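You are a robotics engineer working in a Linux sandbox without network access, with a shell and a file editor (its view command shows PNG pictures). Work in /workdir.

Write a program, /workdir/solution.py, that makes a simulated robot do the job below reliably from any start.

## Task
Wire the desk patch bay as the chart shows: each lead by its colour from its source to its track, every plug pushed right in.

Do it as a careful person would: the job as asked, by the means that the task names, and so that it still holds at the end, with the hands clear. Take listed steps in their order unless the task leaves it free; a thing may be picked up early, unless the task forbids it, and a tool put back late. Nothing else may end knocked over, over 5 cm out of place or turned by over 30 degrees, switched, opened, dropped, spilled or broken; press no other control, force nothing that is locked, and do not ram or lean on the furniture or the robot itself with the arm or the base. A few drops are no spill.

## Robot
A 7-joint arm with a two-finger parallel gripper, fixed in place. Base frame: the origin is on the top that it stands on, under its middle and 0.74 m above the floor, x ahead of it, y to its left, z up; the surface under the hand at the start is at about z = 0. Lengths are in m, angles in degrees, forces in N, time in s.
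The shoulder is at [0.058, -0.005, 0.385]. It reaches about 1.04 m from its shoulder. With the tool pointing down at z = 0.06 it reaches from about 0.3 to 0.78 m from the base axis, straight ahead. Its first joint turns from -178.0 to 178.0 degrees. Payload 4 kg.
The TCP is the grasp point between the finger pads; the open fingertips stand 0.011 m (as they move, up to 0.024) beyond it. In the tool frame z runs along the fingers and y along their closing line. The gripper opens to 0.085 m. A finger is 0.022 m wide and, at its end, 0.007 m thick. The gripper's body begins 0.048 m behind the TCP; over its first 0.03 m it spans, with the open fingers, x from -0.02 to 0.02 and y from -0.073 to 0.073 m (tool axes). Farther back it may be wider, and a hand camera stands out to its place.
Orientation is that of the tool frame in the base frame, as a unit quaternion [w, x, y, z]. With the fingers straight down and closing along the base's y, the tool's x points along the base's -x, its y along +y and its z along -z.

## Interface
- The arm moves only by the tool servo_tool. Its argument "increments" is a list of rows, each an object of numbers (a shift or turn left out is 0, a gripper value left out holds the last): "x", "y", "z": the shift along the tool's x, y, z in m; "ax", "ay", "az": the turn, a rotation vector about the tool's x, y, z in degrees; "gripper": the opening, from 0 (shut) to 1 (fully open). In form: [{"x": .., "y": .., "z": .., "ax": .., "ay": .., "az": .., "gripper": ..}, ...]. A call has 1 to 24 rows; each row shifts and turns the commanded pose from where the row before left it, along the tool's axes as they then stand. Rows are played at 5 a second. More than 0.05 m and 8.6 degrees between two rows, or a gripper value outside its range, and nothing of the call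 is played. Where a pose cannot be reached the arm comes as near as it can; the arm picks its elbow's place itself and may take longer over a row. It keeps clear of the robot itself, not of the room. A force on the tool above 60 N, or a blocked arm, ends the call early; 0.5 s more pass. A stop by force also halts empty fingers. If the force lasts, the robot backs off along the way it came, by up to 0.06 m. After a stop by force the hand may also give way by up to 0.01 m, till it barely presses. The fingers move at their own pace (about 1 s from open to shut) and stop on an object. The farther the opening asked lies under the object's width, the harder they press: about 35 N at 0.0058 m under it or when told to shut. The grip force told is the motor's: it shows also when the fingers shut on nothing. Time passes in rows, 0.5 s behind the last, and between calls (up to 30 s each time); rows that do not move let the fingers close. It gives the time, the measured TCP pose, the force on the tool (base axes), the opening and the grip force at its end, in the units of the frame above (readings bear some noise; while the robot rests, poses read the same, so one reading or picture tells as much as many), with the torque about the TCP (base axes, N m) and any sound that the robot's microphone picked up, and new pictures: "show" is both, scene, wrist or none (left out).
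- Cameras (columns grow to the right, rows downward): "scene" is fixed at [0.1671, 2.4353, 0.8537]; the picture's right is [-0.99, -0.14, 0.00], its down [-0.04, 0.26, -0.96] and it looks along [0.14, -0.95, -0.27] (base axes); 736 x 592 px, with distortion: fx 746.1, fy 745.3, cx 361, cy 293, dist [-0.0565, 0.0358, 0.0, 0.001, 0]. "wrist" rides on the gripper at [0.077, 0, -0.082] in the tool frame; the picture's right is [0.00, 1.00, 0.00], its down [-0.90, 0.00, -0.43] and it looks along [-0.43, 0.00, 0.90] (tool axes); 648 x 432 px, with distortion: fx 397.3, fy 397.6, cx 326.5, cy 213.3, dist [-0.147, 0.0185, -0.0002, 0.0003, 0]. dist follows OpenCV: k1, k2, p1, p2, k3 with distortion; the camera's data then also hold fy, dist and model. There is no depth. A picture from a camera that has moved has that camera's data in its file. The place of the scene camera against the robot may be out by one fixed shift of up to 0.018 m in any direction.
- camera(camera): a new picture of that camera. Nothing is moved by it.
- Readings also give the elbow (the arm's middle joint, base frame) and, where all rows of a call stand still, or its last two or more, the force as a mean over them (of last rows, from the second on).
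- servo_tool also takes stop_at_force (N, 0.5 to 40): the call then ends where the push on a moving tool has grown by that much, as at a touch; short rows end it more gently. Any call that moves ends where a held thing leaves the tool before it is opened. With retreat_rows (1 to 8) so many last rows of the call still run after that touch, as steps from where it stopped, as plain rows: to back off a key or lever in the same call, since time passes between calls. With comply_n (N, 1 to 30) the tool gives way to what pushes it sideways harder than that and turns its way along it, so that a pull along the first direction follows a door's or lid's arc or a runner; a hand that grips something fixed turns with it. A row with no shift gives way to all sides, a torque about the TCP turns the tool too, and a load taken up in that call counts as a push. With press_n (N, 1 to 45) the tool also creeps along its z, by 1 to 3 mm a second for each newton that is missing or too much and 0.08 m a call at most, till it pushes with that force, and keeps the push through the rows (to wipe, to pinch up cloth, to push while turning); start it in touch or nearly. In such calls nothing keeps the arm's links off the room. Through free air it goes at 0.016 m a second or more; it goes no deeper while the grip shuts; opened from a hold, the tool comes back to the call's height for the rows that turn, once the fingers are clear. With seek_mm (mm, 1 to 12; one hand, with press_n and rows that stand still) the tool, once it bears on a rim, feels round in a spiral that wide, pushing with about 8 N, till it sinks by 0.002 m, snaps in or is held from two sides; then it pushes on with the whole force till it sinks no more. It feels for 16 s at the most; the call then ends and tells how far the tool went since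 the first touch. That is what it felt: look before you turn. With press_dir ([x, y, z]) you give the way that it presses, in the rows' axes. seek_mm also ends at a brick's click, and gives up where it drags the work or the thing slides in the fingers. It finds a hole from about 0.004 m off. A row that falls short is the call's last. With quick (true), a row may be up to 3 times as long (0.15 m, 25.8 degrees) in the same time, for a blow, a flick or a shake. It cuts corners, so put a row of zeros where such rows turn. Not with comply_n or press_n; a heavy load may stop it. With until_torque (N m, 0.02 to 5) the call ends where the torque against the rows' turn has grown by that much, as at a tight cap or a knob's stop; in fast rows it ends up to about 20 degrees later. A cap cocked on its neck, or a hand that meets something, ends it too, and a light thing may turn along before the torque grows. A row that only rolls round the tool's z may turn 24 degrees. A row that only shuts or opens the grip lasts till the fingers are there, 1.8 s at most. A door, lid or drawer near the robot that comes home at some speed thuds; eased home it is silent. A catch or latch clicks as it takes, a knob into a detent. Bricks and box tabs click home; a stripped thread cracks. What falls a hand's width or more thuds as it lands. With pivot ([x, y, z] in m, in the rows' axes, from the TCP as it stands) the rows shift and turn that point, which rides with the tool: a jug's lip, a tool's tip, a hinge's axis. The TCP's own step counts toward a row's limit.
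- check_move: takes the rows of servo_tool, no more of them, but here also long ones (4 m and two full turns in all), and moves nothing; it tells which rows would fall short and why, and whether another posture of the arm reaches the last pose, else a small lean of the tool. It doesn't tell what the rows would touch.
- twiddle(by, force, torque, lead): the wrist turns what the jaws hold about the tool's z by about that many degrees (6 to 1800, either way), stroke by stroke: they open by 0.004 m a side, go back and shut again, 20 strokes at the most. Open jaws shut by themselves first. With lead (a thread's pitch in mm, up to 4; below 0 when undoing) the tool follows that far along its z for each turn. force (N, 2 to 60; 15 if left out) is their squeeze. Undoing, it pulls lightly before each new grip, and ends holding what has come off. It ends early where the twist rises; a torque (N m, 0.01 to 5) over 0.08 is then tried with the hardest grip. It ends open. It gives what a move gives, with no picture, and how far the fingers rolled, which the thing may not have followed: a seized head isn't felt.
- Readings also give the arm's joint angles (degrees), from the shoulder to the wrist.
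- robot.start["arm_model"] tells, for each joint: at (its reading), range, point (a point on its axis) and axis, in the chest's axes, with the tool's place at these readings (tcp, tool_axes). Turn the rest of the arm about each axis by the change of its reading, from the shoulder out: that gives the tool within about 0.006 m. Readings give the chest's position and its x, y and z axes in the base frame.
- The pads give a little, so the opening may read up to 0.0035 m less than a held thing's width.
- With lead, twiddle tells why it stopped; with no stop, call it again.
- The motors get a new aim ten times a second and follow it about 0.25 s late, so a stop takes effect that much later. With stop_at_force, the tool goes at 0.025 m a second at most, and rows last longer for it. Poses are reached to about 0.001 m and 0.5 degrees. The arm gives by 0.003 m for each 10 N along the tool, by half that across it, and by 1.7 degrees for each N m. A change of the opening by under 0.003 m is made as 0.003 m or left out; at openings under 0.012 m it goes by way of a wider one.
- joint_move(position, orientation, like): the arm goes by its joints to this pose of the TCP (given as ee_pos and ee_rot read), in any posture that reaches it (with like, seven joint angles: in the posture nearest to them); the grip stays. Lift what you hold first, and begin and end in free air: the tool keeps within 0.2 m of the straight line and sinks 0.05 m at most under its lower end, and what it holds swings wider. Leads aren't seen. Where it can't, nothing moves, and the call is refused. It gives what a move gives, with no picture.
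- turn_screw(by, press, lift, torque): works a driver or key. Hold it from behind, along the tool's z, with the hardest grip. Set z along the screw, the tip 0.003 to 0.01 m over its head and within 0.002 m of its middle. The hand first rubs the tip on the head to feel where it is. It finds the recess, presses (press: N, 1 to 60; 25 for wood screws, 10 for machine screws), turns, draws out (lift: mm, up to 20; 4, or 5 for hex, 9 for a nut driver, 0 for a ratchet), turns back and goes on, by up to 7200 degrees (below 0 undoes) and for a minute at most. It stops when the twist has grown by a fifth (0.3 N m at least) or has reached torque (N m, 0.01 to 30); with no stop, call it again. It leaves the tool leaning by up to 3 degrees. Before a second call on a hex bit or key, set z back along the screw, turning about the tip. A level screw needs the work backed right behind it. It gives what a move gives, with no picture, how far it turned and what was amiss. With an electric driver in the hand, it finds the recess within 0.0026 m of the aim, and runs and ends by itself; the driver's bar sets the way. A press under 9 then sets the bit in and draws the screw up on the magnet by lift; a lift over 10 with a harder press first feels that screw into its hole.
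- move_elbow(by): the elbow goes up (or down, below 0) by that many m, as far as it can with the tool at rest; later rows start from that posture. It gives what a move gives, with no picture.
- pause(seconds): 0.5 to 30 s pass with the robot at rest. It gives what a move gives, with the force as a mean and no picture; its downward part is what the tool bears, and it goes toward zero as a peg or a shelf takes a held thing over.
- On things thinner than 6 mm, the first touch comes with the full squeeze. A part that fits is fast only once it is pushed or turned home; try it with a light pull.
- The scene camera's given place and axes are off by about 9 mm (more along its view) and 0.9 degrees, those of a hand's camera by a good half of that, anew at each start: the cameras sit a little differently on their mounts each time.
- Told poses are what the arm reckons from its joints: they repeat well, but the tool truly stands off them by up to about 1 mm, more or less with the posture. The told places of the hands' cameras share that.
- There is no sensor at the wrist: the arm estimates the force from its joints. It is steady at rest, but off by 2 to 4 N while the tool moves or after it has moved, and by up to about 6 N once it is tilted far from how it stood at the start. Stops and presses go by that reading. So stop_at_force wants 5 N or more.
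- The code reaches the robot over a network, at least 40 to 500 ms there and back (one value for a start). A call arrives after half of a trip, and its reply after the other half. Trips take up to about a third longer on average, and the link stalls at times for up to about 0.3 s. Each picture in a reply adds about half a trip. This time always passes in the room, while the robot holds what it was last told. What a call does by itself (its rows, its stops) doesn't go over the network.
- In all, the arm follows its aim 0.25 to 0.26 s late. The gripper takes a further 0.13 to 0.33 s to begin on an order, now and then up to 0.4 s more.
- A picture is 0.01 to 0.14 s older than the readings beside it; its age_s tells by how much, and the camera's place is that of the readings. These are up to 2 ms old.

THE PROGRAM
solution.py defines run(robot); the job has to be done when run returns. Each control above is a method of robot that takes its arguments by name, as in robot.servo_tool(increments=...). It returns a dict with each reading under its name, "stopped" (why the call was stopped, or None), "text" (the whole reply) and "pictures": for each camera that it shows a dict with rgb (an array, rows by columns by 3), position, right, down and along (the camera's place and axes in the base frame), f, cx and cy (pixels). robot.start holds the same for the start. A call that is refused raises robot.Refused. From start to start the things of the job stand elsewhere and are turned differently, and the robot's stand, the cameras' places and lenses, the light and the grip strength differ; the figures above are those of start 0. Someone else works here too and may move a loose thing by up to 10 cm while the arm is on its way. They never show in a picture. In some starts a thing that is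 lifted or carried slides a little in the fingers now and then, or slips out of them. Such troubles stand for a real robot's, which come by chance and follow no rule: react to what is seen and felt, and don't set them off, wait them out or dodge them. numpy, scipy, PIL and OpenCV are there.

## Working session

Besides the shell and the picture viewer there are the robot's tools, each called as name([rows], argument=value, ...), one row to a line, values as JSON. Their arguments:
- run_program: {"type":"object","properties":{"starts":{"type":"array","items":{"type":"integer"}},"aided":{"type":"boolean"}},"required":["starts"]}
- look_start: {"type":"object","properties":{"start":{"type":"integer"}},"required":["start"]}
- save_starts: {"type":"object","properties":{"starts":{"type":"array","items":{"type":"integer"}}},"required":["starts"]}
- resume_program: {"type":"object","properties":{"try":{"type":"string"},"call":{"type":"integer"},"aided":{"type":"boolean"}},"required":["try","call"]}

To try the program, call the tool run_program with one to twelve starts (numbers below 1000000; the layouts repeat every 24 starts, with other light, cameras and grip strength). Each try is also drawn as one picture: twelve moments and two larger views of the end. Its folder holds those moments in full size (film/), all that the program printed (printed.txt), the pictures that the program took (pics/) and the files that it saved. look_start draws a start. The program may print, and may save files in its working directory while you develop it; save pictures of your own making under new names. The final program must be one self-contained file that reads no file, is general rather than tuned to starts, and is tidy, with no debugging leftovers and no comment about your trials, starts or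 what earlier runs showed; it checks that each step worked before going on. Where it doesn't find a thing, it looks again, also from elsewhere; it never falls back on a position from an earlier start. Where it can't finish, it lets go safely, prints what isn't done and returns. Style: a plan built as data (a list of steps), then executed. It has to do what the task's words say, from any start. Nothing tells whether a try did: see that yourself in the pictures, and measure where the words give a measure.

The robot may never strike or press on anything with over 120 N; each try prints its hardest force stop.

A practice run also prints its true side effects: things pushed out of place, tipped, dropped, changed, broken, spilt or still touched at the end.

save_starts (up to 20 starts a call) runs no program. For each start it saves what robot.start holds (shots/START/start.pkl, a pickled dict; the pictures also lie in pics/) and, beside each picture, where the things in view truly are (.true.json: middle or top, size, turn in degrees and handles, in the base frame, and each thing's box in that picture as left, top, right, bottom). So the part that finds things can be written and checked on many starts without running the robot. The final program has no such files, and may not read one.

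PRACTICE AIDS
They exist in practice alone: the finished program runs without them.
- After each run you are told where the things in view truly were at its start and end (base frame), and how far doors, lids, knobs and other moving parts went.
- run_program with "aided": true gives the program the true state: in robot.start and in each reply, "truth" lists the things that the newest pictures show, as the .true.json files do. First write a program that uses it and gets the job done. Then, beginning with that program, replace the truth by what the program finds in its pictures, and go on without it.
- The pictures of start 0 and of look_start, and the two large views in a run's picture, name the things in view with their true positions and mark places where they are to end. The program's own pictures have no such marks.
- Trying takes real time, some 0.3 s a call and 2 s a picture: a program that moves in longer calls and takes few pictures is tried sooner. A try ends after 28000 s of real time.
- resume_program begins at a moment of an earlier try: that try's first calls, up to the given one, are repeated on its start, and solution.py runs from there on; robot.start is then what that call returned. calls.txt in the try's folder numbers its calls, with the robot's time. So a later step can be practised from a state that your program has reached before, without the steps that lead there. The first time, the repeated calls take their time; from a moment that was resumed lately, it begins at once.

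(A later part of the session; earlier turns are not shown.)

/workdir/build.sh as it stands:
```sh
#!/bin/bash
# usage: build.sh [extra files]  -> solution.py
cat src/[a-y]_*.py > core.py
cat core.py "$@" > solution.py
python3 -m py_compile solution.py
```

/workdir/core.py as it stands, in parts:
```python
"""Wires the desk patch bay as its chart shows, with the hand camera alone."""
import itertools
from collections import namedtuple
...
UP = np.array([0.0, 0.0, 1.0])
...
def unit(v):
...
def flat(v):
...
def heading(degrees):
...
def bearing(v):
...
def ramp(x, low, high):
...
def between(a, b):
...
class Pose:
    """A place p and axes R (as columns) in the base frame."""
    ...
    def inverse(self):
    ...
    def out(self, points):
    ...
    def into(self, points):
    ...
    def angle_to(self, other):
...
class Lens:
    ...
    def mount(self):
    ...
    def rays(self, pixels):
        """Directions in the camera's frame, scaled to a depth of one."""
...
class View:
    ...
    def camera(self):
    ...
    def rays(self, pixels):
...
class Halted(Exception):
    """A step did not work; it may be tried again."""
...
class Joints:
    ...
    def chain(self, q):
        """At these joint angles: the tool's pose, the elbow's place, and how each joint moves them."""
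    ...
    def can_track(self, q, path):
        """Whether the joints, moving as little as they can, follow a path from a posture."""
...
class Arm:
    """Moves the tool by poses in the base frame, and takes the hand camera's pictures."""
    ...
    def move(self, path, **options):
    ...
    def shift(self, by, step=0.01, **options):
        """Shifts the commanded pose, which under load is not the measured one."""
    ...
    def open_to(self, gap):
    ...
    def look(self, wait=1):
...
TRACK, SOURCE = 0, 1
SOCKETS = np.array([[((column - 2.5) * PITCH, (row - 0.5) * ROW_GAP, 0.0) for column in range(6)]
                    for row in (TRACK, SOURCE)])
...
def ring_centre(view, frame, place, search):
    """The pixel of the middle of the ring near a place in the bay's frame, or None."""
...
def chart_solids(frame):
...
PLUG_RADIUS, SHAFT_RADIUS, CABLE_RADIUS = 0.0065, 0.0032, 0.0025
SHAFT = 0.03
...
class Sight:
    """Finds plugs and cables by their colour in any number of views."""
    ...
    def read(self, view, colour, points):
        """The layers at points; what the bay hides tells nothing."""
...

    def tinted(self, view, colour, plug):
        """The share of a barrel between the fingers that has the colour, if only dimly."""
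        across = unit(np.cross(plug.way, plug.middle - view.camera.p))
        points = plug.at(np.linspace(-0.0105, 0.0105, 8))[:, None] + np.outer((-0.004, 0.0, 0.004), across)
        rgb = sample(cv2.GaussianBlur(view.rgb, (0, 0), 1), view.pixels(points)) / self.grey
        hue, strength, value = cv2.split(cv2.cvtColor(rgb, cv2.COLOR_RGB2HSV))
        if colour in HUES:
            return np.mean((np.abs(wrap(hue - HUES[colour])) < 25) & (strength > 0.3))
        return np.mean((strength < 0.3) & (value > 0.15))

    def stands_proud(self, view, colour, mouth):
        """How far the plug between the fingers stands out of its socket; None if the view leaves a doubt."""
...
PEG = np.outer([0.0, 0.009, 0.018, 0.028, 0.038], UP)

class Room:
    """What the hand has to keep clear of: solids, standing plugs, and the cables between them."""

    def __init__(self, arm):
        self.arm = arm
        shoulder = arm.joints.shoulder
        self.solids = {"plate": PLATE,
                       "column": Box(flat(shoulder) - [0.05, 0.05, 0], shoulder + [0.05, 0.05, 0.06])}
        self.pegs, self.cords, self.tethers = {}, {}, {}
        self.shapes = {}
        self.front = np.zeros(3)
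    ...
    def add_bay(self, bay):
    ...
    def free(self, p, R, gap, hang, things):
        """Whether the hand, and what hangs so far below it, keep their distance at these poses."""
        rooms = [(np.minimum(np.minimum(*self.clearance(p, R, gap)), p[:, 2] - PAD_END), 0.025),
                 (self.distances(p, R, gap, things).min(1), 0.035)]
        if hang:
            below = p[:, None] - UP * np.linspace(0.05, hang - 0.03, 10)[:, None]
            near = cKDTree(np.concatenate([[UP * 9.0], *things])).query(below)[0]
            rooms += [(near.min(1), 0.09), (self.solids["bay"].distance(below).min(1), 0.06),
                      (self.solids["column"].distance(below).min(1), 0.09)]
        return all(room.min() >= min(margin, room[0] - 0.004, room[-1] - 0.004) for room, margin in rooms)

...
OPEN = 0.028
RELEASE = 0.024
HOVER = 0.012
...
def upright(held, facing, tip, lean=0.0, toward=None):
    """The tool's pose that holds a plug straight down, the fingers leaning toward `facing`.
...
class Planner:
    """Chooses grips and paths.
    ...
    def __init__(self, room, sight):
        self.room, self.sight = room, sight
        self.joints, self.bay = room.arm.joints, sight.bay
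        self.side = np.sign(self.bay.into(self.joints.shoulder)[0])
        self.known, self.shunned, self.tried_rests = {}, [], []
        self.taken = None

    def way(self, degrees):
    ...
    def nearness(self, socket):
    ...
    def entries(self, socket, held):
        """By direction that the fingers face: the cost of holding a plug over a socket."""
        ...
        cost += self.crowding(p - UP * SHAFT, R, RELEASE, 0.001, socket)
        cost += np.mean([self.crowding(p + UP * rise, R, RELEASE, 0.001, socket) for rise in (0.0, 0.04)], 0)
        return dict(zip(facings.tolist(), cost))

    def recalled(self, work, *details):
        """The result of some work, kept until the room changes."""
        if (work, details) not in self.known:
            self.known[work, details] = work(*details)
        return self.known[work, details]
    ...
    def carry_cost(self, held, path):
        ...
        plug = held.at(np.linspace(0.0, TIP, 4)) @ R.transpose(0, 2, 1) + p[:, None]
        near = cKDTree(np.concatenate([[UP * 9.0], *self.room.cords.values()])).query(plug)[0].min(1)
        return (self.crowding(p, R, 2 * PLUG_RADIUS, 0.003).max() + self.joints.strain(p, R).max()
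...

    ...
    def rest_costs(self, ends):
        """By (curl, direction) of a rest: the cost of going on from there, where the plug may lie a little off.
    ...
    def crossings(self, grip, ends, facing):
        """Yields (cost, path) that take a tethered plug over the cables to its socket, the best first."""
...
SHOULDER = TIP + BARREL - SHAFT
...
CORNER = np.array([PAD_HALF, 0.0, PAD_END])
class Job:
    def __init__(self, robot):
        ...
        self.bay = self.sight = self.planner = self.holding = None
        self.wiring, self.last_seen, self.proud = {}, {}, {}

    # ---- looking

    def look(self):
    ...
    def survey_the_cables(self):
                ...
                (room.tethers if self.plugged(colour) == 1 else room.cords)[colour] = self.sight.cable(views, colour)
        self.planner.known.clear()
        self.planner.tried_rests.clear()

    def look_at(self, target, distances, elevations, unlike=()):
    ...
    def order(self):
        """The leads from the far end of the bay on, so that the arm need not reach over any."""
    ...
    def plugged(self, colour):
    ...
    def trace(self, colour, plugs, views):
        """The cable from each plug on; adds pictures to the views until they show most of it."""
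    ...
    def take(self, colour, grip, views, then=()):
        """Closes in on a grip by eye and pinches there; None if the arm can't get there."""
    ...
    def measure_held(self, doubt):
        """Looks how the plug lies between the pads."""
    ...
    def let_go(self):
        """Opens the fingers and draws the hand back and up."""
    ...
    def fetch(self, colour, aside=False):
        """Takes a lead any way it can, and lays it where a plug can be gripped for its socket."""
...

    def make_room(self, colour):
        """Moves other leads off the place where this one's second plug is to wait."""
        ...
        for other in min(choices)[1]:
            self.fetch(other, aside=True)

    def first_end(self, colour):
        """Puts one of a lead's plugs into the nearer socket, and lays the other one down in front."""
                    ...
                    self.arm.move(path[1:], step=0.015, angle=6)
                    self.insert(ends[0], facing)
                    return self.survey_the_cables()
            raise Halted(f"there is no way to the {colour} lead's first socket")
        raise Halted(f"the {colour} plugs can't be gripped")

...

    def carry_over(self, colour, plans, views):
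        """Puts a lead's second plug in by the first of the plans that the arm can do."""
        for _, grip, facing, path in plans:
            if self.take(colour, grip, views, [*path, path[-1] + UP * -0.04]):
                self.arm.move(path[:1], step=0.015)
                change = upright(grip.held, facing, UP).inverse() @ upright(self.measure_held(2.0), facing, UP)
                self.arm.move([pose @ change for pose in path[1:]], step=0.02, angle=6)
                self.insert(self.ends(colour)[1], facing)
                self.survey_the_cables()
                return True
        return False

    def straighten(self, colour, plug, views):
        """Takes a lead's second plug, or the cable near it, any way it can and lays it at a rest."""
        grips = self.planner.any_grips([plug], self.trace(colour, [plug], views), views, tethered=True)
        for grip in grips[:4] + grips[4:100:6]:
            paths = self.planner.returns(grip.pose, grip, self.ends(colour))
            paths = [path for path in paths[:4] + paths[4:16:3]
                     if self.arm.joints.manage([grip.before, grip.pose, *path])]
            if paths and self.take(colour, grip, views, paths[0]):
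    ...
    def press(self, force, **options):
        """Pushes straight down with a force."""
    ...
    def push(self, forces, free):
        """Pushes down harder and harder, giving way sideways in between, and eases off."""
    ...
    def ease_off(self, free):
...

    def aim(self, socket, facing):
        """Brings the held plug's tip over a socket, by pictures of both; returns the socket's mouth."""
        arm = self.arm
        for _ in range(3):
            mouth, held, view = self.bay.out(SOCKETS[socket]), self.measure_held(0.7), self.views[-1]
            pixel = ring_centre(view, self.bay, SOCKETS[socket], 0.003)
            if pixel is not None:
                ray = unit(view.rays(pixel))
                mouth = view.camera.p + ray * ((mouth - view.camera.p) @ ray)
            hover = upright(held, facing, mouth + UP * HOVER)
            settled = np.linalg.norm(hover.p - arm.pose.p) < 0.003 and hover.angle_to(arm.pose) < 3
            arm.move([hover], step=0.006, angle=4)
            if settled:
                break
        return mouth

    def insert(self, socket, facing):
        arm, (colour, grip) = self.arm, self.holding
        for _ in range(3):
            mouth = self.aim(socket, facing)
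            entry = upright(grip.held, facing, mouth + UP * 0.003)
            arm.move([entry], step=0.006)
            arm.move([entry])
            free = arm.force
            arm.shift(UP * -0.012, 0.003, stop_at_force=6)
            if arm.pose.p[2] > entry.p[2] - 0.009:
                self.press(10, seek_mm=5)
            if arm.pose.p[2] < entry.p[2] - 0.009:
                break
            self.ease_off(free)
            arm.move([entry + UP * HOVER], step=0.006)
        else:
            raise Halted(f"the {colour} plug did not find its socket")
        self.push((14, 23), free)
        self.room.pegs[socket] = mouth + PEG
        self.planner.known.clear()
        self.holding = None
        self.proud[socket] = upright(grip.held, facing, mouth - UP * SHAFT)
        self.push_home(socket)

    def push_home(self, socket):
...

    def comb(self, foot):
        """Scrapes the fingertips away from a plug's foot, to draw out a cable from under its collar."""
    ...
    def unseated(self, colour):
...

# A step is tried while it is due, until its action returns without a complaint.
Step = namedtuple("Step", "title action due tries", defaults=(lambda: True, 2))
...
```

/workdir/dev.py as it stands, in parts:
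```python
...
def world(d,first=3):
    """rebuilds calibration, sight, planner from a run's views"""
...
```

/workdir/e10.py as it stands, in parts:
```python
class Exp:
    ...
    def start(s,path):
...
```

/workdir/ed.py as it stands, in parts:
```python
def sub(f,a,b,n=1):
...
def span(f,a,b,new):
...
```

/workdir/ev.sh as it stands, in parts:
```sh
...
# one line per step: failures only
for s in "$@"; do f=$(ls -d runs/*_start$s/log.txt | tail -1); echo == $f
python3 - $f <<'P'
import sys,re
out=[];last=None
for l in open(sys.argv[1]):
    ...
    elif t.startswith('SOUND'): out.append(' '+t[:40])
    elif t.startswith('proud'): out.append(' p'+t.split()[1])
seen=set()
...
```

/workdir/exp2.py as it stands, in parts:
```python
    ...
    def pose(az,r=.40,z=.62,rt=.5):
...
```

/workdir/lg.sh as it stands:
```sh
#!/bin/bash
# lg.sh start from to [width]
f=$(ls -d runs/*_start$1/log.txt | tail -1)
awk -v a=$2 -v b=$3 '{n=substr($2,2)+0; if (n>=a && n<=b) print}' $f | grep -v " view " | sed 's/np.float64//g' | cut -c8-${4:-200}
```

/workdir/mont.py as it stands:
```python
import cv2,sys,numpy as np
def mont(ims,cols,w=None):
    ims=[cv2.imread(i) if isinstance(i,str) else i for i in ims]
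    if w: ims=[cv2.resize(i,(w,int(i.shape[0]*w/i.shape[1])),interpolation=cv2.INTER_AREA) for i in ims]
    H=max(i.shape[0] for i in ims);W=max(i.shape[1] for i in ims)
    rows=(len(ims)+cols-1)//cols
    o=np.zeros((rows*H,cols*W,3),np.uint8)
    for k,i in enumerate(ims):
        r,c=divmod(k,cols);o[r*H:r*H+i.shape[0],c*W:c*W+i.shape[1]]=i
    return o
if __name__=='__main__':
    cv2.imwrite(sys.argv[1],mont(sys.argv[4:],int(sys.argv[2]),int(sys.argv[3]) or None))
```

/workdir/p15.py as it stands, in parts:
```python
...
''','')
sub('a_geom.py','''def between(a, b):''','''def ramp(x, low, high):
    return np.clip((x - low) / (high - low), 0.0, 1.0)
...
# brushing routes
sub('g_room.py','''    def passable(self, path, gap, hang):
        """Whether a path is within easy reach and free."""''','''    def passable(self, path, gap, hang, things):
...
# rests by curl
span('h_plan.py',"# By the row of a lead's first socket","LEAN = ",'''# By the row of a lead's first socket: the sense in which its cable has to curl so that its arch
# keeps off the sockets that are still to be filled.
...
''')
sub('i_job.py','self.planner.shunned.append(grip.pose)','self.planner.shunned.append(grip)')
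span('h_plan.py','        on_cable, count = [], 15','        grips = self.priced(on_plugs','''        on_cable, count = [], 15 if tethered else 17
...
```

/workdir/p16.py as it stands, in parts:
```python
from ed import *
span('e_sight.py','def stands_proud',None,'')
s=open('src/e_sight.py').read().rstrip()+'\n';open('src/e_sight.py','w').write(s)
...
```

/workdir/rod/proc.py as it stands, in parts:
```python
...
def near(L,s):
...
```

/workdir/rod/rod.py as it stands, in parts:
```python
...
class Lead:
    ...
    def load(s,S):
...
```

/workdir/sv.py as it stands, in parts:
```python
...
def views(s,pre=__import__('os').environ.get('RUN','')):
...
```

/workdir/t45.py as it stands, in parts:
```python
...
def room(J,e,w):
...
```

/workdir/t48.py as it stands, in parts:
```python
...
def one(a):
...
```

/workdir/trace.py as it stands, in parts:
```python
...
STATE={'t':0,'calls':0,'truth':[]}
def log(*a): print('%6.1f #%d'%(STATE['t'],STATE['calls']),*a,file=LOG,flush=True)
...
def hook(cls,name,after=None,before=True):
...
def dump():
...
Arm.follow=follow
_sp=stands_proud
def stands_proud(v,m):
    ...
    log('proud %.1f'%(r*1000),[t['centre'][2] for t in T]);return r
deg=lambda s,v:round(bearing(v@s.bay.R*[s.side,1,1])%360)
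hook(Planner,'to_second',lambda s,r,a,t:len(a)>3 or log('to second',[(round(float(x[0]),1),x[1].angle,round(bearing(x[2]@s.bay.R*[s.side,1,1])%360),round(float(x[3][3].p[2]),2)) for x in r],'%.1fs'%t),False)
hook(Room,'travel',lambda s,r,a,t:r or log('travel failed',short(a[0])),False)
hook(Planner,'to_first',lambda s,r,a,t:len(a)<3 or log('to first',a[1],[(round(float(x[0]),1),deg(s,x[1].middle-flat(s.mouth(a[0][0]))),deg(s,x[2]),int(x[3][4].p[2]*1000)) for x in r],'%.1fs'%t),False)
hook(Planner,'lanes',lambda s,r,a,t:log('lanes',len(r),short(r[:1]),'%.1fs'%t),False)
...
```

```bash
cd /workdir && cat > p17.py <<'EOF'
from ed import *
# entries: keep the camera's view free, vary after a failure
sub('h_plan.py','''        self.known, self.shunned, self.tried_rests = {}, [], []''','''        self.known, self.shunned, self.tried_rests, self.tried_entries = {}, [], [], []''')
sub('h_plan.py','''for rise in (0.0, 0.04)], 0)
        return dict''','''for rise in (0.0, 0.04)], 0)
        sight_lines = np.linspace(self.mouth(socket) + UP * 0.01, p + R @ self.room.arm.lens.mount.p, 20)
        others = [*self.room.cords.values(), *(peg for other, peg in self.room.pegs.items() if other != socket)]
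        cost += 1.2 * ramp(nearest(sight_lines, others).min(0), 0.016, 0.008)
        for facing in (facing for tried, facing in self.tried_entries if tried == socket):
            cost += 2.5 * ramp(between(self.way(facings), facing), 35, 10)
        return dict''')
sub('h_plan.py','''        near = cKDTree(np.concatenate([[UP * 9.0], *self.room.cords.values()])).query(plug)[0].min(1)''','''        near = nearest(plug, self.room.cords.values()).min(1)''')
sub('g_room.py','''            near = cKDTree(np.concatenate([[UP * 9.0], *things])).query(below)[0]
            rooms += [(near.min(1), 0.09), (self''','''            rooms += [(nearest(below, things).min(1), 0.09), (self''')
sub('g_room.py','''

class Room:''','''

def nearest(points, things):
    """By point: how far it is from the points of these things."""
    return cKDTree(np.concatenate([[UP * 9.0], *things])).query(points)[0]


class Room:''')
sub('e_sight.py','''    def tinted(self''','''    def littered(self, view, colours, mouth):
        """Whether a cable of one of these colours shows where a plug's collar will come to stand."""
        disc = mouth + UP * CABLE_RADIUS + np.multiply.outer((0.004, 0.008), heading(np.arange(0.0, 360.0, 20.0)))
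        return any(self.read(view, colour, disc)[..., 0].max() > 0.5 for colour in colours)

    def tinted(self''')
sub('i_job.py','''        self.planner.known.clear()
        self.planner.tried_rests.clear()
''','''        self.planner.known.clear()
''')
span('i_job.py','    def carry_over','    def straighten','''    def carry_over(self, colour, plans, views):
        """Puts a lead's second plug in by the first of the plans that the arm can do."""
        arm, ends = self.arm, self.ends(colour)
        for _, planned, facing, path in plans:
            if self.take(colour, planned, views, [*path, path[-1] + UP * -0.04]):
                arm.move(path[:1], step=0.015)
                change = upright(planned.held, facing, UP).inverse() @ upright(self.measure_held(2.0), facing, UP)
                others = (path for _, path in self.planner.crossings(planned, ends, facing))
                for path in itertools.chain([path], others):
                    path = [pose @ change for pose in path[1:]]
                    if arm.joints.can_track(arm.angles, [arm.pose, *path, path[-1] + UP * -0.04]):
                        arm.move(path, step=0.02, angle=6)
                        self.insert(ends[1], facing)
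                        return True
                self.planner.tried_entries.append((ends[1], facing))
                raise Halted(f"there is no way to the {colour} lead's second socket")
        return False

''')
sub('i_job.py','''                    self.insert(ends[0], facing)
                    return self.survey_the_cables()
''','''                    return self.insert(ends[0], facing)
''')
span('i_job.py','    def aim(self','    def comb(self','''    def aim(self, socket, facing):
        """Brings the held plug's tip over a socket, by pictures of both; returns the socket's mouth."""
        arm = self.arm
        for slack in (3, 3, 4, 5):
            mouth, held, view = self.bay.out(SOCKETS[socket]), self.measure_held(0.7), self.views[-1]
            pixel = ring_centre(view, self.bay, SOCKETS[socket], 0.003)
            if pixel is not None:
                ray = unit(view.rays(pixel))
                mouth = view.camera.p + ray * ((mouth - view.camera.p) @ ray)
            hover = upright(held, facing, mouth + UP * HOVER)
            settled = max(1000 * np.linalg.norm(hover.p - arm.pose.p), hover.angle_to(arm.pose)) < slack
            arm.move([hover], step=0.006, angle=4)
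            if settled:
                return mouth
        raise Halted("the plug can't be made out between the fingers")

    def clear_socket(self, socket, facing):
        """Aims at a socket, and pushes cables off it by a circle with the plug's tip; returns its mouth."""
        mouth = self.aim(socket, facing)
        for radius in (0.0105, 0.018) if self.room.pegs else ():
            low = upright(self.holding[1].held, facing, mouth + UP * 0.0015)
            circle = [low + way * radius for way in heading(bearing(facing) + np.arange(0.0, 400.0, 30.0))]
            self.arm.move([low, *circle, low + UP * (HOVER - 0.0015)], step=0.006)
            mouth = self.aim(socket, facing)
            if not self.sight.littered(self.views[-1], [*self.room.cords, *self.room.tethers], mouth):
                break
        return mouth

    def enter(self, facing, mouth):
        """Lowers the held plug into a socket, feeling for it if need be; the force in free air if it is in."""
        arm = self.arm
        entry = upright(self.holding[1].held, facing, mouth + UP * 0.003)
        arm.move([entry], step=0.006)
        arm.move([entry])
        free = arm.force
        arm.shift(UP * -0.012, 0.003, stop_at_force=6)
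        if arm.pose.p[2] > entry.p[2] - 0.009:
            self.press(10, seek_mm=5)
        if arm.pose.p[2] < entry.p[2] - 0.009:
            return free
        self.ease_off(free)
        arm.move([entry + UP * (HOVER - 0.003)], step=0.006)
        return None

    def insert(self, socket, facing):
        colour, grip = self.holding
        self.planner.tried_entries.append((socket, facing))
        for attempt in range(3):
            mouth = self.aim(socket, facing) if attempt else self.clear_socket(socket, facing)
            free = self.enter(facing, mouth)
            if free is not None:
                break
        else:
            raise Halted(f"the {colour} plug did not find its socket")
        self.push((14, 23), free)
        self.holding = None
        self.room.pegs[socket] = mouth + PEG
        self.proud[socket] = upright(grip.held, facing, mouth - UP * SHAFT)
        self.planner.tried_rests.clear()
        self.push_home(colour, socket)

    def push_home(self, colour, socket):
        """Looks at a standing plug and, while it is not home, pushes it down by its shoulder."""
        arm, mouth, R = self.arm, self.room.pegs[socket][0], self.proud[socket].R
        foot = Pose(mouth - R @ CORNER, R)
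        arm.open_to(RELEASE)
        for count, force in enumerate((29, 33, 42, 44, None)):
            proud = self.sight.stands_proud(self.look(), colour, mouth)
            if proud is None:
                proud = self.feel(socket, foot) or 0.002 * (count < 3)
            if proud < 0.001:
                del self.proud[socket]
                self.let_go()
                return self.survey_the_cables()
            if force is None:
                raise Halted(f"the {colour} plug did not go home")
            if count and abs(proud - 2 * CABLE_RADIUS) < 0.0018:
                self.comb(foot)
            self.pinch_over(foot, proud + 0.001)
            self.push((0.6 * force, force), arm.force)
            arm.open_to(RELEASE)

    def pinch_over(self, foot, proud):
        """Shuts the fingers just over the shoulder of a plug that stands so far out of its socket."""
        above = foot + UP * (SHOULDER + proud + 0.002)
        self.arm.move([self.arm.pose + UP * 0.005, above], step=0.01)
        self.arm.move([above])
        return self.arm.open_to(0.0)["finger_gap"]

    def feel(self, socket, foot):
        """How far a plug stands out of its socket, roughly, by where the fingers find its boot."""
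        for proud in (0.0, 0.005, 0.011, 0.017, 0.022):
            gap = self.pinch_over(foot, proud)
            self.arm.open_to(RELEASE)
            if gap < 0.004 and not proud:
                del self.room.pegs[socket], self.proud[socket]
                raise Halted("the socket is empty")
            if gap < 0.0105:
                break
        return proud

''')
sub('i_job.py','            self.push_home(socket)','            self.push_home(colour, socket)')
sub('i_job.py','''    def make_room(self''','''    def recover(self):
        """Gets ready for another try after a step that did not work."""
        for action in (self.put_down, self.survey_the_cables)[:1 + bool(self.room.pegs)]:
            with contextlib.suppress(Halted, self.arm.robot.Refused):
                action()

    def make_room(self''')
sub('a_geom.py','import itertools','import contextlib\nimport itertools')
sub('i_job.py','''            self.fetch(other, aside=True)
''','''            self.fetch(other, aside=True)
        self.has_room.add(colour)
''')
sub('i_job.py','''self.proud = {}, {}, {}
''','''self.proud = {}, {}, {}
        self.has_room = set()
''')
span('i_job.py','# A step is tried while',None,'''# A step is tried while it is ready and not yet done, so many times at the most.
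Step = namedtuple("Step", "title action done ready tries", defaults=(lambda: True, 2))
ROUNDS = 3


def preparation(job):
    return [Step("find the patch bay", job.find_the_bay, lambda: job.bay),
            Step("read the chart", job.read_the_chart, lambda: job.wiring, lambda: job.bay),
            Step("measure the sockets", job.measure_the_bay, lambda: job.planner, lambda: job.wiring),
            Step("look over the leads", job.survey_the_table, lambda: job.last_seen, lambda: job.planner)]


def lead_steps(job, colour):
    def has(count):
        return lambda: job.plugged(colour) >= count

    mend = Step(f"push the {colour} plugs home", partial(job.mend, colour), lambda: not job.unseated(colour))
    return [Step(f"make room for the {colour} lead", partial(job.make_room, colour), lambda: colour in job.has_room
                 or job.plugged(colour)),
            Step(f"put in the first {colour} plug", partial(job.first_end, colour), has(1), tries=5),
            mend,
            Step(f"put in the second {colour} plug", partial(job.second_end, colour), has(2), has(1), 6),
            mend]


def execute(job, plan):
    """Goes through the steps of a plan; returns those that are left undone, with the reason if there is one."""
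    reasons = {}
    for step in plan * ROUNDS:
        for _ in range(step.tries):
            if step.done() or not step.ready():
                break
            try:
                step.action()
            except (Halted, job.arm.robot.Refused) as error:
                reasons[step.title] = f": {error}"
                job.recover()
    return {step.title: reasons.get(step.title, "") for step in plan if not step.done()}


def run(robot):
    job = Job(robot)
    undone = execute(job, preparation(job))
    if job.planner:
        undone = execute(job, [step for colour in job.order() for step in lead_steps(job, colour)])
    for title, reason in undone.items():
        print(f"Not done: {title}{reason}")
''')
EOF
python3 p17.py && python3 - <<'EOF'
s=open('/workdir/trace.py').read()
i=s.index('_sp=stands_proud');j=s.index('deg=lambda')
s=s[:i]+'''def _proud(s,r,a,t):
    T=[t for t in STATE['truth'] if t['name'].endswith('plug') and np.linalg.norm(flat(t['centre']-a[2]))<.01]
    log('proud','?' if r is None else '%.1f'%(r*1000),[t['centre'][2] for t in T])
hook(Sight,'stands_proud',_proud,False)
hook(Sight,'littered',lambda s,r,a,t:r and log('littered'),False)
hook(Job,'feel',lambda s,r,a,t:log('felt',r),False)
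hook(Job,'pinch_over',lambda s,r,a,t:log('pinched',r),False)
hook(Arm,'swing',lambda s,r,a,t:log('joint_move',r,np.round(a[0]),s.angles),False)
hook(Planner,'curls',lambda s,r,a,t:log('curls',r,{k:round(float(v),1) for k,v in s.rest_costs(a[0]).items()},'%.1fs'%t),False)
'''+s[j:]
s=s.replace("len(a)<3 or log('to first',a[1],","len(a)<4 or log('to first',a[1],")
open('/workdir/trace.py','w').write(s)
s=open('/workdir/ev.sh').read()
s=s.replace("    elif t.startswith('proud')","    elif t.startswith('littered'): out.append(' L')\n    elif t.startswith('felt'): out.append(' f%d'%(float(t.split()[1])*1000))\n    elif t.startswith('proud')")
open('/workdir/ev.sh','w').write(s)
EOF
./build.sh trace.py && (python3 -m pyflakes core.py 2>/dev/null; true) && timeout 550 python3 t48.py T5 T4
```

```text
035_start0 T4 r235D241h220  10s
035_start0 T5 r245D258h244  20s
035_start1 T4 r227D267h244  13s
035_start1 T5 r114D267h243 17/a50/f260 17/a50/f255 19/a50/f280 3s
035_start10 T4 r236D242h214  8s
035_start10 T5 r235D230h214  12s
035_start2 T4 r82D234h166 8/a45/f260 9/a30/f260 9/a50/f260 4s
035_start2 T5 r235D243h229  18s
035_start7 T4 r92D264h324 1/a40/f270!X 1/a40/f270 1/a40/f270 3s
035_start7 T5 r159D196h176 31/a45/f270!X 31/a45/f260!X 32/a45/f285!X 4s
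035_start8 T4 r206D229h200  0s
035_start8 T5 r235D251h227  0s
037_start12 T4 r209D243h211  10s
037_start12 T5 r178D216h176  0s
037_start13 T4 r75D295h358 11/a40/f265 12/a40/f265 12/a35/f260 5s
037_start13 T5 r251D238h229  17s
037_start15 T5 r216D242h214  19s
037_start15 T4 r122D283h322 9/a35/f270 9/a40/f270 10/a40/f260 7s
037_start18 T4 r225D273h229 8/a35/f275 8/a30/f275 8/a35/f285 8s
037_start18 T5 r245D258h238  0s
037_start6 T4 r229D295h242 5/a35/f270 5/a40/f270 5/a40/f280 6s
037_start6 T5 r232D269h250 4/a40/f270 4/a40/f280 4/a45/f270 10s
037_start9 T4 r245D275h262 20/a30/f265!X 20/a30/f275!X 21/a35/f265 5s
037_start9 T5 r240D265h229 7/a30/f265 8/a30/f255 9/a30/f245 11s
```

```bash
cd /workdir && cat src_v7/[a-y]_*.py > core.py && timeout 550 python3 t48.py T5 T4; ./build.sh trace.py; ./ev.sh 0 10 | cut -c1-160
```

```text
035_start0 T4 r235D241h220  10s
035_start0 T5 r245D258h244  19s
035_start1 T4 r227D267h244  14s
035_start1 T5 r114D267h243 15/a50/f260 16/a50/f255 18/a50/f280 3s
035_start10 T4 r236D242h214  8s
035_start10 T5 r235D230h214  13s
035_start2 T4 r82D234h166 8/a45/f260 9/a30/f260 9/a50/f260 4s
035_start2 T5 r235D243h229  19s
035_start7 T4 r92D264h324 1/a40/f270!X 1/a40/f270 1/a40/f270 3s
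035_start7 T5 r159D196h176 31/a45/f270!X 31/a45/f260!X 32/a45/f285!X 4s
035_start8 T4 r206D229h200  0s
035_start8 T5 r235D251h227  0s
037_start12 T4 r209D243h211  10s
037_start12 T5 r178D216h176  0s
037_start13 T4 r75D295h358 10/a40/f265 10/a40/f265 11/a35/f260 5s
037_start13 T5 r251D238h229  17s
037_start15 T5 r216D242h214  19s
037_start15 T4 r122D283h322 9/a35/f270 9/a40/f270 10/a40/f260 7s
037_start18 T4 r225D273h229 8/a35/f275!X 8/a30/f275!X 8/a35/f285!X 7s
037_start18 T5 r245D258h238  0s
037_start6 T4 r229D295h242 5/a35/f270 5/a40/f270 5/a40/f280 6s
037_start6 T5 r232D269h250 4/a40/f270 4/a40/f280 4/a45/f270 9s
037_start9 T4 r245D275h262 20/a30/f265!X 20/a30/f275!X 21/a35/f265 4s
037_start9 T5 r240D265h229 7/a30/f265!X 8/a30/f255!X 9/a30/f245!X 10s
== runs/038_start0/log.txt
== runs/035_start10/log.txtTraceback (most recent call last):
  File "<stdin>", line 17, in <module>
IndexError: list index out of range
Traceback (most recent call last):
  File "<stdin>", line 18, in <module>
TypeError: 'NoneType' object is not subscriptable
```

```bash
cd /workdir && sed -i 's#ls -d runs/\*_start$s/log.txt#ls -d runs/${RUN}*_start$s/log.txt#' ev.sh && sed -i 's#ls -d runs/\*_start$1/log.txt#ls -d runs/${RUN}*_start$1/log.txt#' lg.sh && sed -i "s/re.search(r'cable(\\\\d+)',t)\[1\]/(re.search(r'cable(\\\\d+)',t) or 'xx')[1]/; s/^out=\[\];last=None/out=[''];last=None/" ev.sh; RUN=035 ./ev.sh 0 1 10 2 8 | grep -A0 -E "==|sec" | cut -c1-150; RUN=037 ./ev.sh 12 13 15 | grep -E "==|sec" | cut -c1-150; cat t49.py t51.py
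```

```text
== runs/035_start0/log.txt
--
#218 sec yellow: r209D249h289 [#235 the fingers came down on something]
#239 sec yellow: r208D249h295 p0.2
--
#393 sec red: r225D228h197 p-0.2 J
--
#569 sec blue: r206D299h271 p0.0
--
#731 sec green: r235D241h220 straighten r246D254h240 straighten [#775 the second green plug can't be gripped]
#779 sec green: r241D254h242 p0.0
--
#965 sec orange: r105D281h164 straighten J r146D289h317 straighten [#1030 the fingers shut to 0.0 mm]
#1034 sec orange: J r189D284h190 straighten J r229D265h220 straighten J [#1098 the second orange plug can't be gripped]
#1102 sec orange: r229D265h223 straighten r229D265h225 straighten [#1161 the second orange plug can't be gripped]
#1165 sec orange: r228D265h224 straighten r228D265h225 straighten [#1226 the second orange plug can't be gripped]
#1230 sec orange: r229D265h224 straighten r228D265h225 straighten [#1291 the second orange plug can't be gripped]
#1295 sec orange: r233D264h226 straighten r227D266h226 straighten [#1385 the second orange plug can't be gripped]
--
#1528 sec white: r245D258h244 straighten r246D255h238 straighten [#1569 the second white plug can't be gripped]
#1573 sec white: r248D255h238 straighten r247D255h239 straighten [#1613 the second white plug can't be gripped]
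#1617 sec white: r247D255h238 straighten r248D255h239 straighten [#1657 the second white plug can't be gripped]
#1661 sec white: r247D255h238 straighten r245D255h238 straighten [#1701 the second white plug can't be gripped]
#1705 sec white: r246D255h238 straighten r242D254h237 straighten [#1745 the second white plug can't be gripped]
#1749 sec white: r243D254h236 straighten [#1760 the white lead is not where it was]
#1764 sec orange: r194D262h220 straighten r226D266h232 straighten J [#1808 the second orange plug can't be gripped]
#1812 sec orange: r207D267h218 straighten [#1864 the fingers came down on something]
#1868 sec orange: r210D268h231 straighten [#1882 the fingers came down on something]
#1886 sec orange: r211D268h232 straighten r224D275h241 J p0.4
#1967 sec white: r250D222h228 p0.0
== runs/035_start1/log.txt
--
#354 sec white: r133D303h350 straighten [#361 the second white plug can't be reached]
#365 sec white: r134D303h355 straighten [#377 the second white plug can't be reached]
#381 sec white: r134D303h352 straighten [#396 the second white plug can't be reached]
#400 sec white: r133D303h351 straighten [#406 the second white plug can't be reached]
#420 sec white: r134D303h353 straighten [#426 the second white plug can't be reached]
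--
#495 sec orange: r222D254h229 p-0.6
--
#643 sec green: r186D300h335 straighten r225D284h309 p0.2
--
#957 sec blue: r227D267h244 p9.8 p0.2
--
#1138 sec red: r218D282h305 J p4.4 p4.0 p4.4
--
#1398 sec yellow: r114D267h243 p10.2 p0.4
#1464 sec white: r162D302h339 [#1488 the fingers came down on something]
#1492 sec white: J r162D302h339 straighten r225D255h271 p10.6 p10.2 p0.2
== runs/035_start10/log.txt
--
#217 sec white: r183D279h317 p0.0
--
#356 sec orange: r65D252h311 p0.2 J
--
#485 sec green: r200D278h310 p0.0
--
#715 sec blue: r236D242h214 seek p10.8 p4.4 p4.2
--
#875 sec red: r212D285h313 p0.0
--
#1032 sec yellow: r235D230h214 straighten r243D254h245 p-0.2
== runs/035_start2/log.txt
--
#204 sec white: r219D273h302 seek p1.0 p0.4
--
#375 sec orange: r204D223h174 p18.8 p0.8
--
#514 sec green: r179D309h347 straighten [#520 the second green plug can't be reached]
#524 sec green: r178D308h346 straighten [#530 the second green plug can't be reached]
#554 sec green: r178D309h347 straighten [#560 the second green plug can't be reached]
--
#693 sec blue: r82D234h166 [#707 the fingers shut to 3.7 mm]
#711 sec blue: r75D228h173 straighten [#717 the second blue plug can't be reached]
#721 sec blue: r75D228h172 straighten [#727 the second blue plug can't be reached]
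#731 sec blue: r75D228h163 straighten [#744 the second blue plug can't be reached]
#758 sec blue: r76D227h171 straighten [#764 the second blue plug can't be reached]
--
#932 sec red: r132D274h242 straighten [#942 the red lead is not where it was]
#946 sec red: r152D241h216 [#960 the fingers came down on something]
#964 sec red: r147D244h212 straighten r140D259h258 straighten J [#1017 the fingers came down on something]
#1021 sec red: r146D258h236 J [#1041 the red lead is not where it was]
#1045 sec red: r133D249h206 straighten [#1068 the fingers shut to 0.0 mm]
#1072 sec red: r129D250h202 straighten [#1097 the second red plug can't be reached]
--
#1214 sec yellow: r235D243h229 straighten r243D233h216 straighten [#1257 the second yellow plug can't be gripped]
#1261 sec yellow: r237D224h203 STOP#1328(the arm was blocked; the commanded pose) [#1328 a move was stopped: stopped in row 2: the arm was blocked; th
#1337 sec yellow: J r234D226h203 J STOP#1366(the arm was blocked; the commanded pose) [#1366 a move was stopped: stopped in row 4: the arm was blocked
#1375 sec yellow: J r222D219h236 seek p11.4 p0.2
#1440 sec green: r164D318h1 straighten [#1446 the second green plug can't be reached]
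#1450 sec green: r165D319h356 straighten [#1460 the second green plug can't be reached]
#1464 sec green: r166D319h357 straighten [#1470 the second green plug can't be reached]
#1474 sec green: r164D319h0 straighten [#1480 the second green plug can't be reached]
#1484 sec green: r164D319h357 straighten [#1490 the second green plug can't be reached]
#1494 sec green: r164D319h358 straighten [#1504 the second green plug can't be reached]
#1508 sec blue: r77D232h198 straighten [#1514 the second blue plug can't be reached]
#1518 sec blue: r76D232h198 straighten [#1524 the second blue plug can't be reached]
#1528 sec blue: r54D25h26 straighten [#1534 the second blue plug can't be reached]
#1538 sec blue: r78D232h195 straighten [#1544 the second blue plug can't be reached]
#1548 sec blue: r77D231h196 straighten [#1554 the second blue plug can't be reached]
#1558 sec blue: r79D231h195 straighten [#1567 the second blue plug can't be reached]
#1571 sec red: r157D262h234 seek p0.2
== runs/035_start8/log.txt
--
#128 sec yellow: r185D284h320 straighten r220D274h302 p0.4
--
#307 sec red: r213D222h194 p18.2 p0.2
--
#462 sec blue: r192D318h345 straighten [#468 the second blue plug can't be reached]
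#472 sec blue: r190D318h344 straighten [#478 the second blue plug can't be reached]
#482 sec blue: r190D319h344 straighten r223D286h305 seek p10.4 p0.4
--
#846 sec green: r206D229h200 straighten r239D241h211 straighten [#889 the second green plug can't be gripped]
#893 sec green: r247D244h219 straighten r245D244h218 straighten [#935 the second green plug can't be gripped]
#939 sec green: r247D244h220 straighten r247D244h223 straighten [#981 the second green plug can't be gripped]
#985 sec green: r245D244h221 straighten r244D244h219 straighten [#1027 the second green plug can't be gripped]
#1031 sec green: r245D244h219 straighten r241D243h214 straighten [#1073 the second green plug can't be gripped]
#1077 sec green: r245D243h221 straighten r244D244h220 straighten [#1120 the second green plug can't be gripped]
--
#1228 sec orange: J r109D288h346 [#1265 the arm fell short of its way]
#1271 sec orange: r120D276h326 J p0.2 J
--
#1415 sec white: r235D251h227 straighten r244D245h221 straighten [#1456 the second white plug can't be gripped]
#1460 sec white: r247D245h223 straighten [#1471 the white lead is not where it was]
#1475 sec white: r246D245h222 straighten r239D245h221 straighten [#1523 the second white plug can't be gripped]
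#1527 sec white: r239D245h221 straighten r240D245h221 straighten [#1574 the second white plug can't be gripped]
#1578 sec white: r240D245h219 straighten r239D245h221 straighten [#1627 the second white plug can't be gripped]
#1631 sec white: r239D245h220 straighten [#1642 the white lead is not where it was]
#1646 sec green: r204D193h176 straighten [#1655 the second green plug can't be reached]
#1659 sec green: r204D193h175 straighten [#1665 the second green plug can't be reached]
#1709 sec white: r240D245h221 straighten r240D245h220 straighten [#1755 the second white plug can't be gripped]
#1759 sec white: r241D245h222 straighten r238D245h221 straighten [#1805 the second white plug can't be gripped]
#1809 sec white: r239D245h221 straighten r239D245h219 straighten [#1854 the second white plug can't be gripped]
#1858 sec white: r238D245h220 straighten r238D245h218 straighten [#1905 the second white plug can't be gripped]
#1909 sec white: r238D245h223 straighten r239D245h220 straighten [#1955 the second white plug can't be gripped]
#1959 sec white: r236D245h220 straighten r237D245h220 straighten [#2004 the second white plug can't be gripped]
== runs/037_start12/log.txt
#234 sec yellow: r200D284h336 J p0.0
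#408 sec red: r231D241h217 [#422 the fingers came down on something]
#426 sec red: r234D241h214 seek p4.2 p4.2 comb seek p4.0 comb p0.4 J
#1306 sec green: r209D243h211 p10.6 p0.0
#1635 sec orange: r154D262h250 straighten r160D271h262 p0.0
#1771 sec white: r178D216h176 straighten r240D243h222 straighten r232D235h209 J straighten [#1885 the second white plug can't be gripped]
#1889 sec white: r233D245h222 straighten r228D234h211 J p4.4 p0.2 J
#2174 sec blue: r169D258h286 [#2209 the fingers came down on something]
#2213 sec blue: r168D237h279 p1.0 p0.0 J
== runs/037_start13/log.txt
#273 sec yellow: r196D244h301 straighten J r195D265h317 J p0.2
#504 sec red: r229D233h204 [#530 the arm fell short of its way] seek
#536 sec red: J r157D169h113 p18.6 p-0.4 J
#793 sec blue: r101D271h132 seek p-0.4 J
#928 sec green: r75D295h358 seek p4.8 p0.0
#1654 sec orange: r211D259h268 STOP#1689(the arm was blocked (arm near the robot) STOP#1691(the arm was blocked (arm near the robot) p12.8 p0.2
#1798 sec white: r251D238h229 straighten r238D234h217 straighten r238D234h216 straighten [#1864 the second white plug can't be gripped]
#1868 sec white: r238D243h228 straighten r237D234h218 straighten r238D244h228 straighten [#1941 the second white plug can't be gripped]
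#1945 sec white: r242D234h216 straighten r235D244h227 straighten r241D253h240 straighten [#2009 the second white plug can't be gripped]
#2013 sec white: r231D235h216 straighten r235D244h226 straighten J r237D254h241 straighten [#2086 the second white plug can't be gripped]
#2090 sec white: r232D235h215 straighten J r234D244h228 straighten r235D254h239 straighten c5 c5 c7 c15 [#2169 the second white plug can't be gripped]
#2173 sec white: r214D217h193 straighten r235D234h219 J straighten J r233D264h253 straighten c5 c5 c9 c15 [#2278 the second white plug can't be grippe
#2282 sec white: r193D204h179 straighten c9 r233D231h228 p-0.2
== runs/037_start15/log.txt
#164 sec yellow: r206D241h285 [#179 the fingers came down on something]
#183 sec yellow: r203D242h290 seek p21.0 p0.2
#690 sec red: r239D245h208 [#716 the arm fell short of its way] seek
#722 sec red: J r91D151h68 p-0.2
#1043 sec blue: r221D290h314 p4.4 p4.4 comb seek seek p0.4
#1517 sec orange: r182D262h254 J p0.8
#1795 sec white: r216D242h214 straighten r236D255h233 p11.0 p0.0
#2560 sec green: r122D283h322 p0.4
from t48 import *
def setup(d,only='T5'):
    arm,V,room,sight,pl=world(d)
    for n,c,P,tag in cases(d,None):
        S=pickle.load(open(d+'state%d.pkl'%n,'rb'));ends=tuple(sorted(zip((TRACK,SOURCE),S['wiring'][c]),key=pl.nearness,reverse=True))
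        if 'TS'[ends[0][0]]+str(ends[0][1] if pl.side>0 else 5-ends[0][1])==only: break
    room.pegs.update(S['pegs']);room.tethers=S['tethers'];room.cords=S['cords'];pl.taken=S['taken']
    return arm,room,pl,ends,Plug(*P),tag
if __name__=='__main__':
  for s,r in ((0,'035'),(10,'035'),(2,'035'),(8,'035'),(13,'037'),(18,'037')):
    arm,room,pl,ends,plug,tag=setup(lastof(s,r));J=arm.joints
    print('==',s,tag,'shoulder',np.round(pl.bay.into(J.shoulder)*[pl.side,1,1],2),'hand',J.hand)
    G=pl.plug_grips(plug,());print('grips',[(g.angle,round(g.cost,1)) for g in G])
    for a in (30,40,50,55):
        e=pl.usual_entries(ends[1],a);print(' entry',a,[(k,round(float(v),1)) for k,v in sorted(e.items(),key=lambda x:x[1])[:12:3]],end='')
        g=Grip(plug,UP,a,.0057);q,_=J.solve(*stacked([g.pose]));f=min(e,key=e.get);q2,_=J.solve(*stacked([upright(g.held,pl.way(float(f)),pl.mouth(ends[1]))]))
        print(np.int32(q[0,6,0]),np.int32(q2[0,6,0]))
from t49 import *
def one(a):
    s,r,name=a
    arm,room,pl,ends,plug,tag=setup(lastof(s,r),name);room.tethers={};o=['== %d %s'%(s,name)]
    for skew in (-20,0,25):
        row=[]
        for D in range(205,290,15):
            plug=Plug(flat(pl.mouth(ends[0]))+pl.way(float(D))*.22+UP*.0065,pl.way(float(D+skew)));P=pl.to_second(plug,(),ends,1)
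            if P:
                cost,g,f,path=P[0];then=[g.pose,*path,path[-1]+UP*-.04];perch=room.perched(g.before)
                ok=any(True for route in room.best_routes(perch,g.before,OPEN,0) for q in arm.joints.postures([perch,*route,*then]))
            row.append(('%.0f/a%d%s'%(cost,g.angle,'' if ok else '!') if P else '-').ljust(8))
        o.append('%+3d '%skew+' '.join(row))
    return o
if __name__=='__main__':
    print('    '+' '.join(str(D).ljust(8) for D in range(205,290,15)))
    for o in Pool(2).imap(one,[(s,r,sys.argv[1]) for s,r in ((0,'035'),(10,'035'),(2,'035'),(8,'035'),(13,'037'),(18,'037'),(12,'037'),(7,'035'))]): print(*o,sep='\n',flush=True)
```

```bash
cd /workdir && ls runs/*/views.pkl | sed 's/.*runs.//; s/.views.pkl//' | tr '\n' ' '; grep -l "true.json" t*.py | tail; python3 -c "
import json
d=json.load(open('shots/3/pics/000_scene.true.json')) if __import__('os').path.exists('shots/3/pics/000_scene.true.json') else None
print([ (t['name'],t.get('centre'),t.get('top'),t.get('yaw'),t.get('size')) for t in (d if isinstance(d,list) else d['things']) if 'plug' not in t['name']])"; ls shots/3 shots/3/pics; df -h /workdir | tail -1
```

```text
011_start1 012_start1 014_start1 015_start1 016_start11 016_start2 016_start23 016_start4 016_start7 016_start8 017_start1 018_start1 019_start0 019_start1 019_start10 019_start11 019_start2 019_start3 019_start4 019_start5 019_start6 019_start7 019_start8 019_start9 020_start0 020_start1 021_start0 021_start1 022_start0 022_start1 022_start10 022_start2 022_start4 022_start5 022_start7 022_start8 023_start0 023_start1 023_start10 023_start2 023_start4 023_start5 023_start7 023_start8 024_start0 024_start1 024_start4 025_start1 025_start8 026_start0 026_start1 026_start2 026_start5 026_start7 026_start8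 027_start12 027_start13 027_start14 027_start15 027_start16 027_start17 027_start18 027_start19 027_start20 027_start21 027_start22 027_start23 028_start21 029_start0 029_start1 029_start2 029_start4 029_start5 029_start8 030_start2 030_start5 030_start7 031_start5 031_start7 032_start2 032_start4 032_start5 032_start7 033_start10 033_start2 033_start4 033_start7 034_start10 034_start15 034_start9 035_start0 035_start1 035_start10 035_start2 035_start7 035_start8 037_start12 037_start13 037_start15 037_start18 037_start6 037_start9 038_start0 t25.py
t5.py
[('red patch lead', [0.29, 0.048, 0.003], None, None, None), ('yellow patch lead', [0.677, -0.236, 0.003], None, None, None), ('green patch lead', [0.347, 0.324, 0.003], None, None, None), ('blue patch lead', [0.873, -0.276, 0.003], None, None, None), ('white patch lead', [0.753, -0.288, 0.003], None, None, None), ('orange patch lead', [0.471, 0.158, 0.003], None, None, None)]
shots/3:
pics
start.pkl

shots/3/pics:
000_scene.json
000_scene.png
000_scene.true.json
000_wrist.json
000_wrist.png
000_wrist.true.json
/dev/vda        252G   11G   71G  13% /
```

```bash
cd /workdir && cat > mk24.py <<'EOF'
# bay and chart poses of the layouts, from runs
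from dev import *
from multiprocessing import Pool
def one(s):
    for d in sorted(glob.glob(f'/workdir/runs/*_start{s}/'))[::-1]:
        if not os.path.exists(d+'views.pkl'): continue
        try:
            arm,V,room,sight,pl=world(d)
            ch=room.solids['easel'].pose
            return s,((sight.bay.p,sight.bay.R),(ch.p,ch.R),(arm.lens.error.p,arm.lens.error.R))
        except Exception as e: pass
    return s,None
if __name__=='__main__':
    o=dict(Pool(2).map(one,range(24)));pickle.dump(o,open('lay24.pkl','wb'));print([s for s in o if not o[s]])
EOF
timeout 550 python3 mk24.py; cat >> dev.py <<'EOF'
def layout(s):
    b,c,e=pickle.load(open('/workdir/lay24.pkl','rb'))[s]
    class R: start=pickle.load(open(f'/workdir/shots/{s}/start.pkl','rb'))
    arm=Arm(R);arm.lens.error=Pose(*e);arm.gap=OPEN;room=Room(arm);room.solids.update(chart_solids(Pose(*c)));room.add_bay(Pose(*b))
    sight=Sight(Pose(*b),room,np.ones(3,np.float32));pl=Planner(room,sight);pl.taken=np.zeros((300,300),bool)
    W={'red':[2,0],'orange':[3,5],'yellow':[0,1],'green':[4,2],'blue':[1,3],'white':[5,4]}
    E=sorted((tuple(sorted(zip((TRACK,SOURCE),w),key=pl.nearness,reverse=True)) for w in W.values()),key=lambda e:pl.nearness(e[0]))
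    return arm,room,sight,pl,E
def name(pl,e): return 'TS'[e[0]]+str(e[1] if pl.side>0 else 5-e[1])
EOF
cat > t60.py <<'EOF'
# cost of the rests, by layout and lead
from dev import *
from multiprocessing import Pool
import sys
def one(s):
    try: arm,room,sight,pl,E=layout(s)
    except TypeError: return []
    o=[]
    for k,e in enumerate(E):
        if name(pl,e[0]) in sys.argv[1:]:
            t=time.time();pl.known.clear();r=pl.rest_costs(e)
            o.append('%2d %s%s %s %.0fs'%(s,name(pl,e[0]),np.round(pl.bay.into(arm.joints.shoulder)[:2]*[pl.side,1],2),' '.join('%s%d:%-2.0f'%('+-'[c<0],D,v) for (c,D),v in sorted(r.items())),time.time()-t))
        for x in e: room.pegs[x]=pl.mouth(x)+PEG
    return o
if __name__=='__main__':
    for o in Pool(2).imap(one,range(24)): print(*o,sep='\n',flush=True)
EOF
timeout 1500 python3 t60.py T4 T5 > t60.txt 2>&1 &
sleep 400; cat t60.txt
```

```text
[21]
 0 T4[ 0.42 -0.21] +235:35 +245:35 +255:35 +265:36 +275:28 21s
 0 T5[ 0.42 -0.21] -258:4  -268:3  -278:4  -288:4  +235:10 +245:27 +255:35 +265:36 +275:36 27s
 1 T4[ 0.48 -0.27] +235:27 +245:35 +255:27 +265:11 +275:3  12s
 1 T5[ 0.48 -0.27] -258:4  -268:3  -278:4  -288:4  +235:27 +245:10 +255:2  +265:2  +275:3  10s
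 2 T4[ 0.38 -0.26] +235:35 +245:35 +255:35 +265:36 +275:28 21s
 2 T5[ 0.38 -0.26] -258:4  -268:4  -278:4  -288:4  +235:35 +245:35 +255:35 +265:36 +275:36 32s
 3 T4[ 0.38 -0.27] +235:35 +245:35 +255:35 +265:36 +275:28 20s
 3 T5[ 0.38 -0.27] -258:4  -268:4  -278:4  -288:4  +235:35 +245:35 +255:35 +265:36 +275:36 32s
 4 T4[ 0.39 -0.27] +235:35 +245:35 +255:27 +265:10 +275:3  12s
 4 T5[ 0.39 -0.27] -258:4  -268:4  -278:4  -288:4  +235:35 +245:35 +255:35 +265:36 +275:36 32s
 5 T4[ 0.44 -0.27] +235:27 +245:18 +255:18 +265:10 +275:3  10s
 5 T5[ 0.44 -0.27] -258:4  -268:3  -278:4  -288:4  +235:35 +245:35 +255:27 +265:11 +275:3  19s
 6 T4[ 0.47 -0.16] +235:27 +245:35 +255:27 +265:11 +275:3  14s
 6 T5[ 0.47 -0.16] -258:4  -268:3  -278:3  -288:4  +235:27 +245:35 +255:35 +265:36 +275:36 30s
 7 T4[ 0.44 -0.16] +235:27 +245:35 +255:35 +265:36 +275:36 23s
 7 T5[ 0.44 -0.16] -258:4  -268:3  -278:3  -288:4  +235:2  +245:10 +255:27 +265:36 +275:36 24s
 8 T4[ 0.34 -0.27] +235:35 +245:35 +255:35 +265:36 +275:36 26s
 8 T5[ 0.34 -0.27] -258:4  -268:4  -278:4  -288:4  +235:11 +245:27 +255:35 +265:36 +275:36 27s
 9 T4[ 0.38 -0.27] +235:35 +245:35 +255:35 +265:36 +275:28 20s
 9 T5[ 0.38 -0.27] -258:4  -268:4  -278:4  -288:4  +235:35 +245:35 +255:35 +265:36 +275:36 32s
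10 T4[ 0.41 -0.26] +235:35 +245:27 +255:10 +265:2  +275:3  13s
10 T5[ 0.41 -0.26] -258:4  -268:4  -278:4  -288:4  +235:35 +245:35 +255:35 +265:36 +275:36 33s
11 T4[ 0.18 -0.25] +235:35 +245:35 +255:35 +265:36 +275:36 0s
11 T5[ 0.18 -0.25] -258:38 -268:37 -278:37 -288:37 +235:35 +245:35 +255:35 +265:36 +275:36 0s
12 T4[ 0.38 -0.25] +235:35 +245:35 +255:35 +265:36 +275:36 15s
12 T5[ 0.38 -0.25] -258:4  -268:13 -278:29 -288:37 +235:2  +245:10 +255:27 +265:36 +275:36 2s
13 T4[ 0.38 -0.25] +235:35 +245:35 +255:35 +265:36 +275:36 16s
13 T5[ 0.38 -0.25] -258:4  -268:13 -278:29 -288:37 +235:10 +245:27 +255:35 +265:36 +275:36 9s
14 T4[ 0.44 -0.27] +235:27 +245:18 +255:18 +265:10 +275:3  11s
14 T5[ 0.44 -0.27] -258:4  -268:3  -278:4  -288:4  +235:35 +245:35 +255:27 +265:11 +275:3  18s
15 T4[ 0.43 -0.25] +235:35 +245:35 +255:27 +265:19 +275:20 17s
15 T5[ 0.43 -0.25] -258:4  -268:3  -278:4  -288:13 +235:35 +245:35 +255:35 +265:36 +275:36 22s
16 T4[ 0.44 -0.27] +235:27 +245:18 +255:18 +265:10 +275:3  11s
16 T5[ 0.44 -0.27] -258:4  -268:3  -278:4  -288:4  +235:35 +245:35 +255:27 +265:11 +275:3  18s
17 T4[ 0.34 -0.26] +235:27 +245:35 +255:35 +265:36 +275:36 22s
17 T5[ 0.34 -0.26] -258:4  -268:4  -278:4  -288:4  +235:27 +245:35 +255:35 +265:36 +275:36 28s
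18 T4[ 0.38 -0.26] +235:35 +245:35 +255:35 +265:36 +275:28 20s
18 T5[ 0.38 -0.26] -258:4  -268:4  -278:4  -288:4  +235:35 +245:35 +255:35 +265:36 +275:36 32s
19 T4[ 0.38 -0.26] +235:35 +245:35 +255:35 +265:36 +275:36 15s
19 T5[ 0.38 -0.26] -258:4  -268:13 -278:29 -288:37 +235:27 +245:35 +255:35 +265:36 +275:36 9s
```

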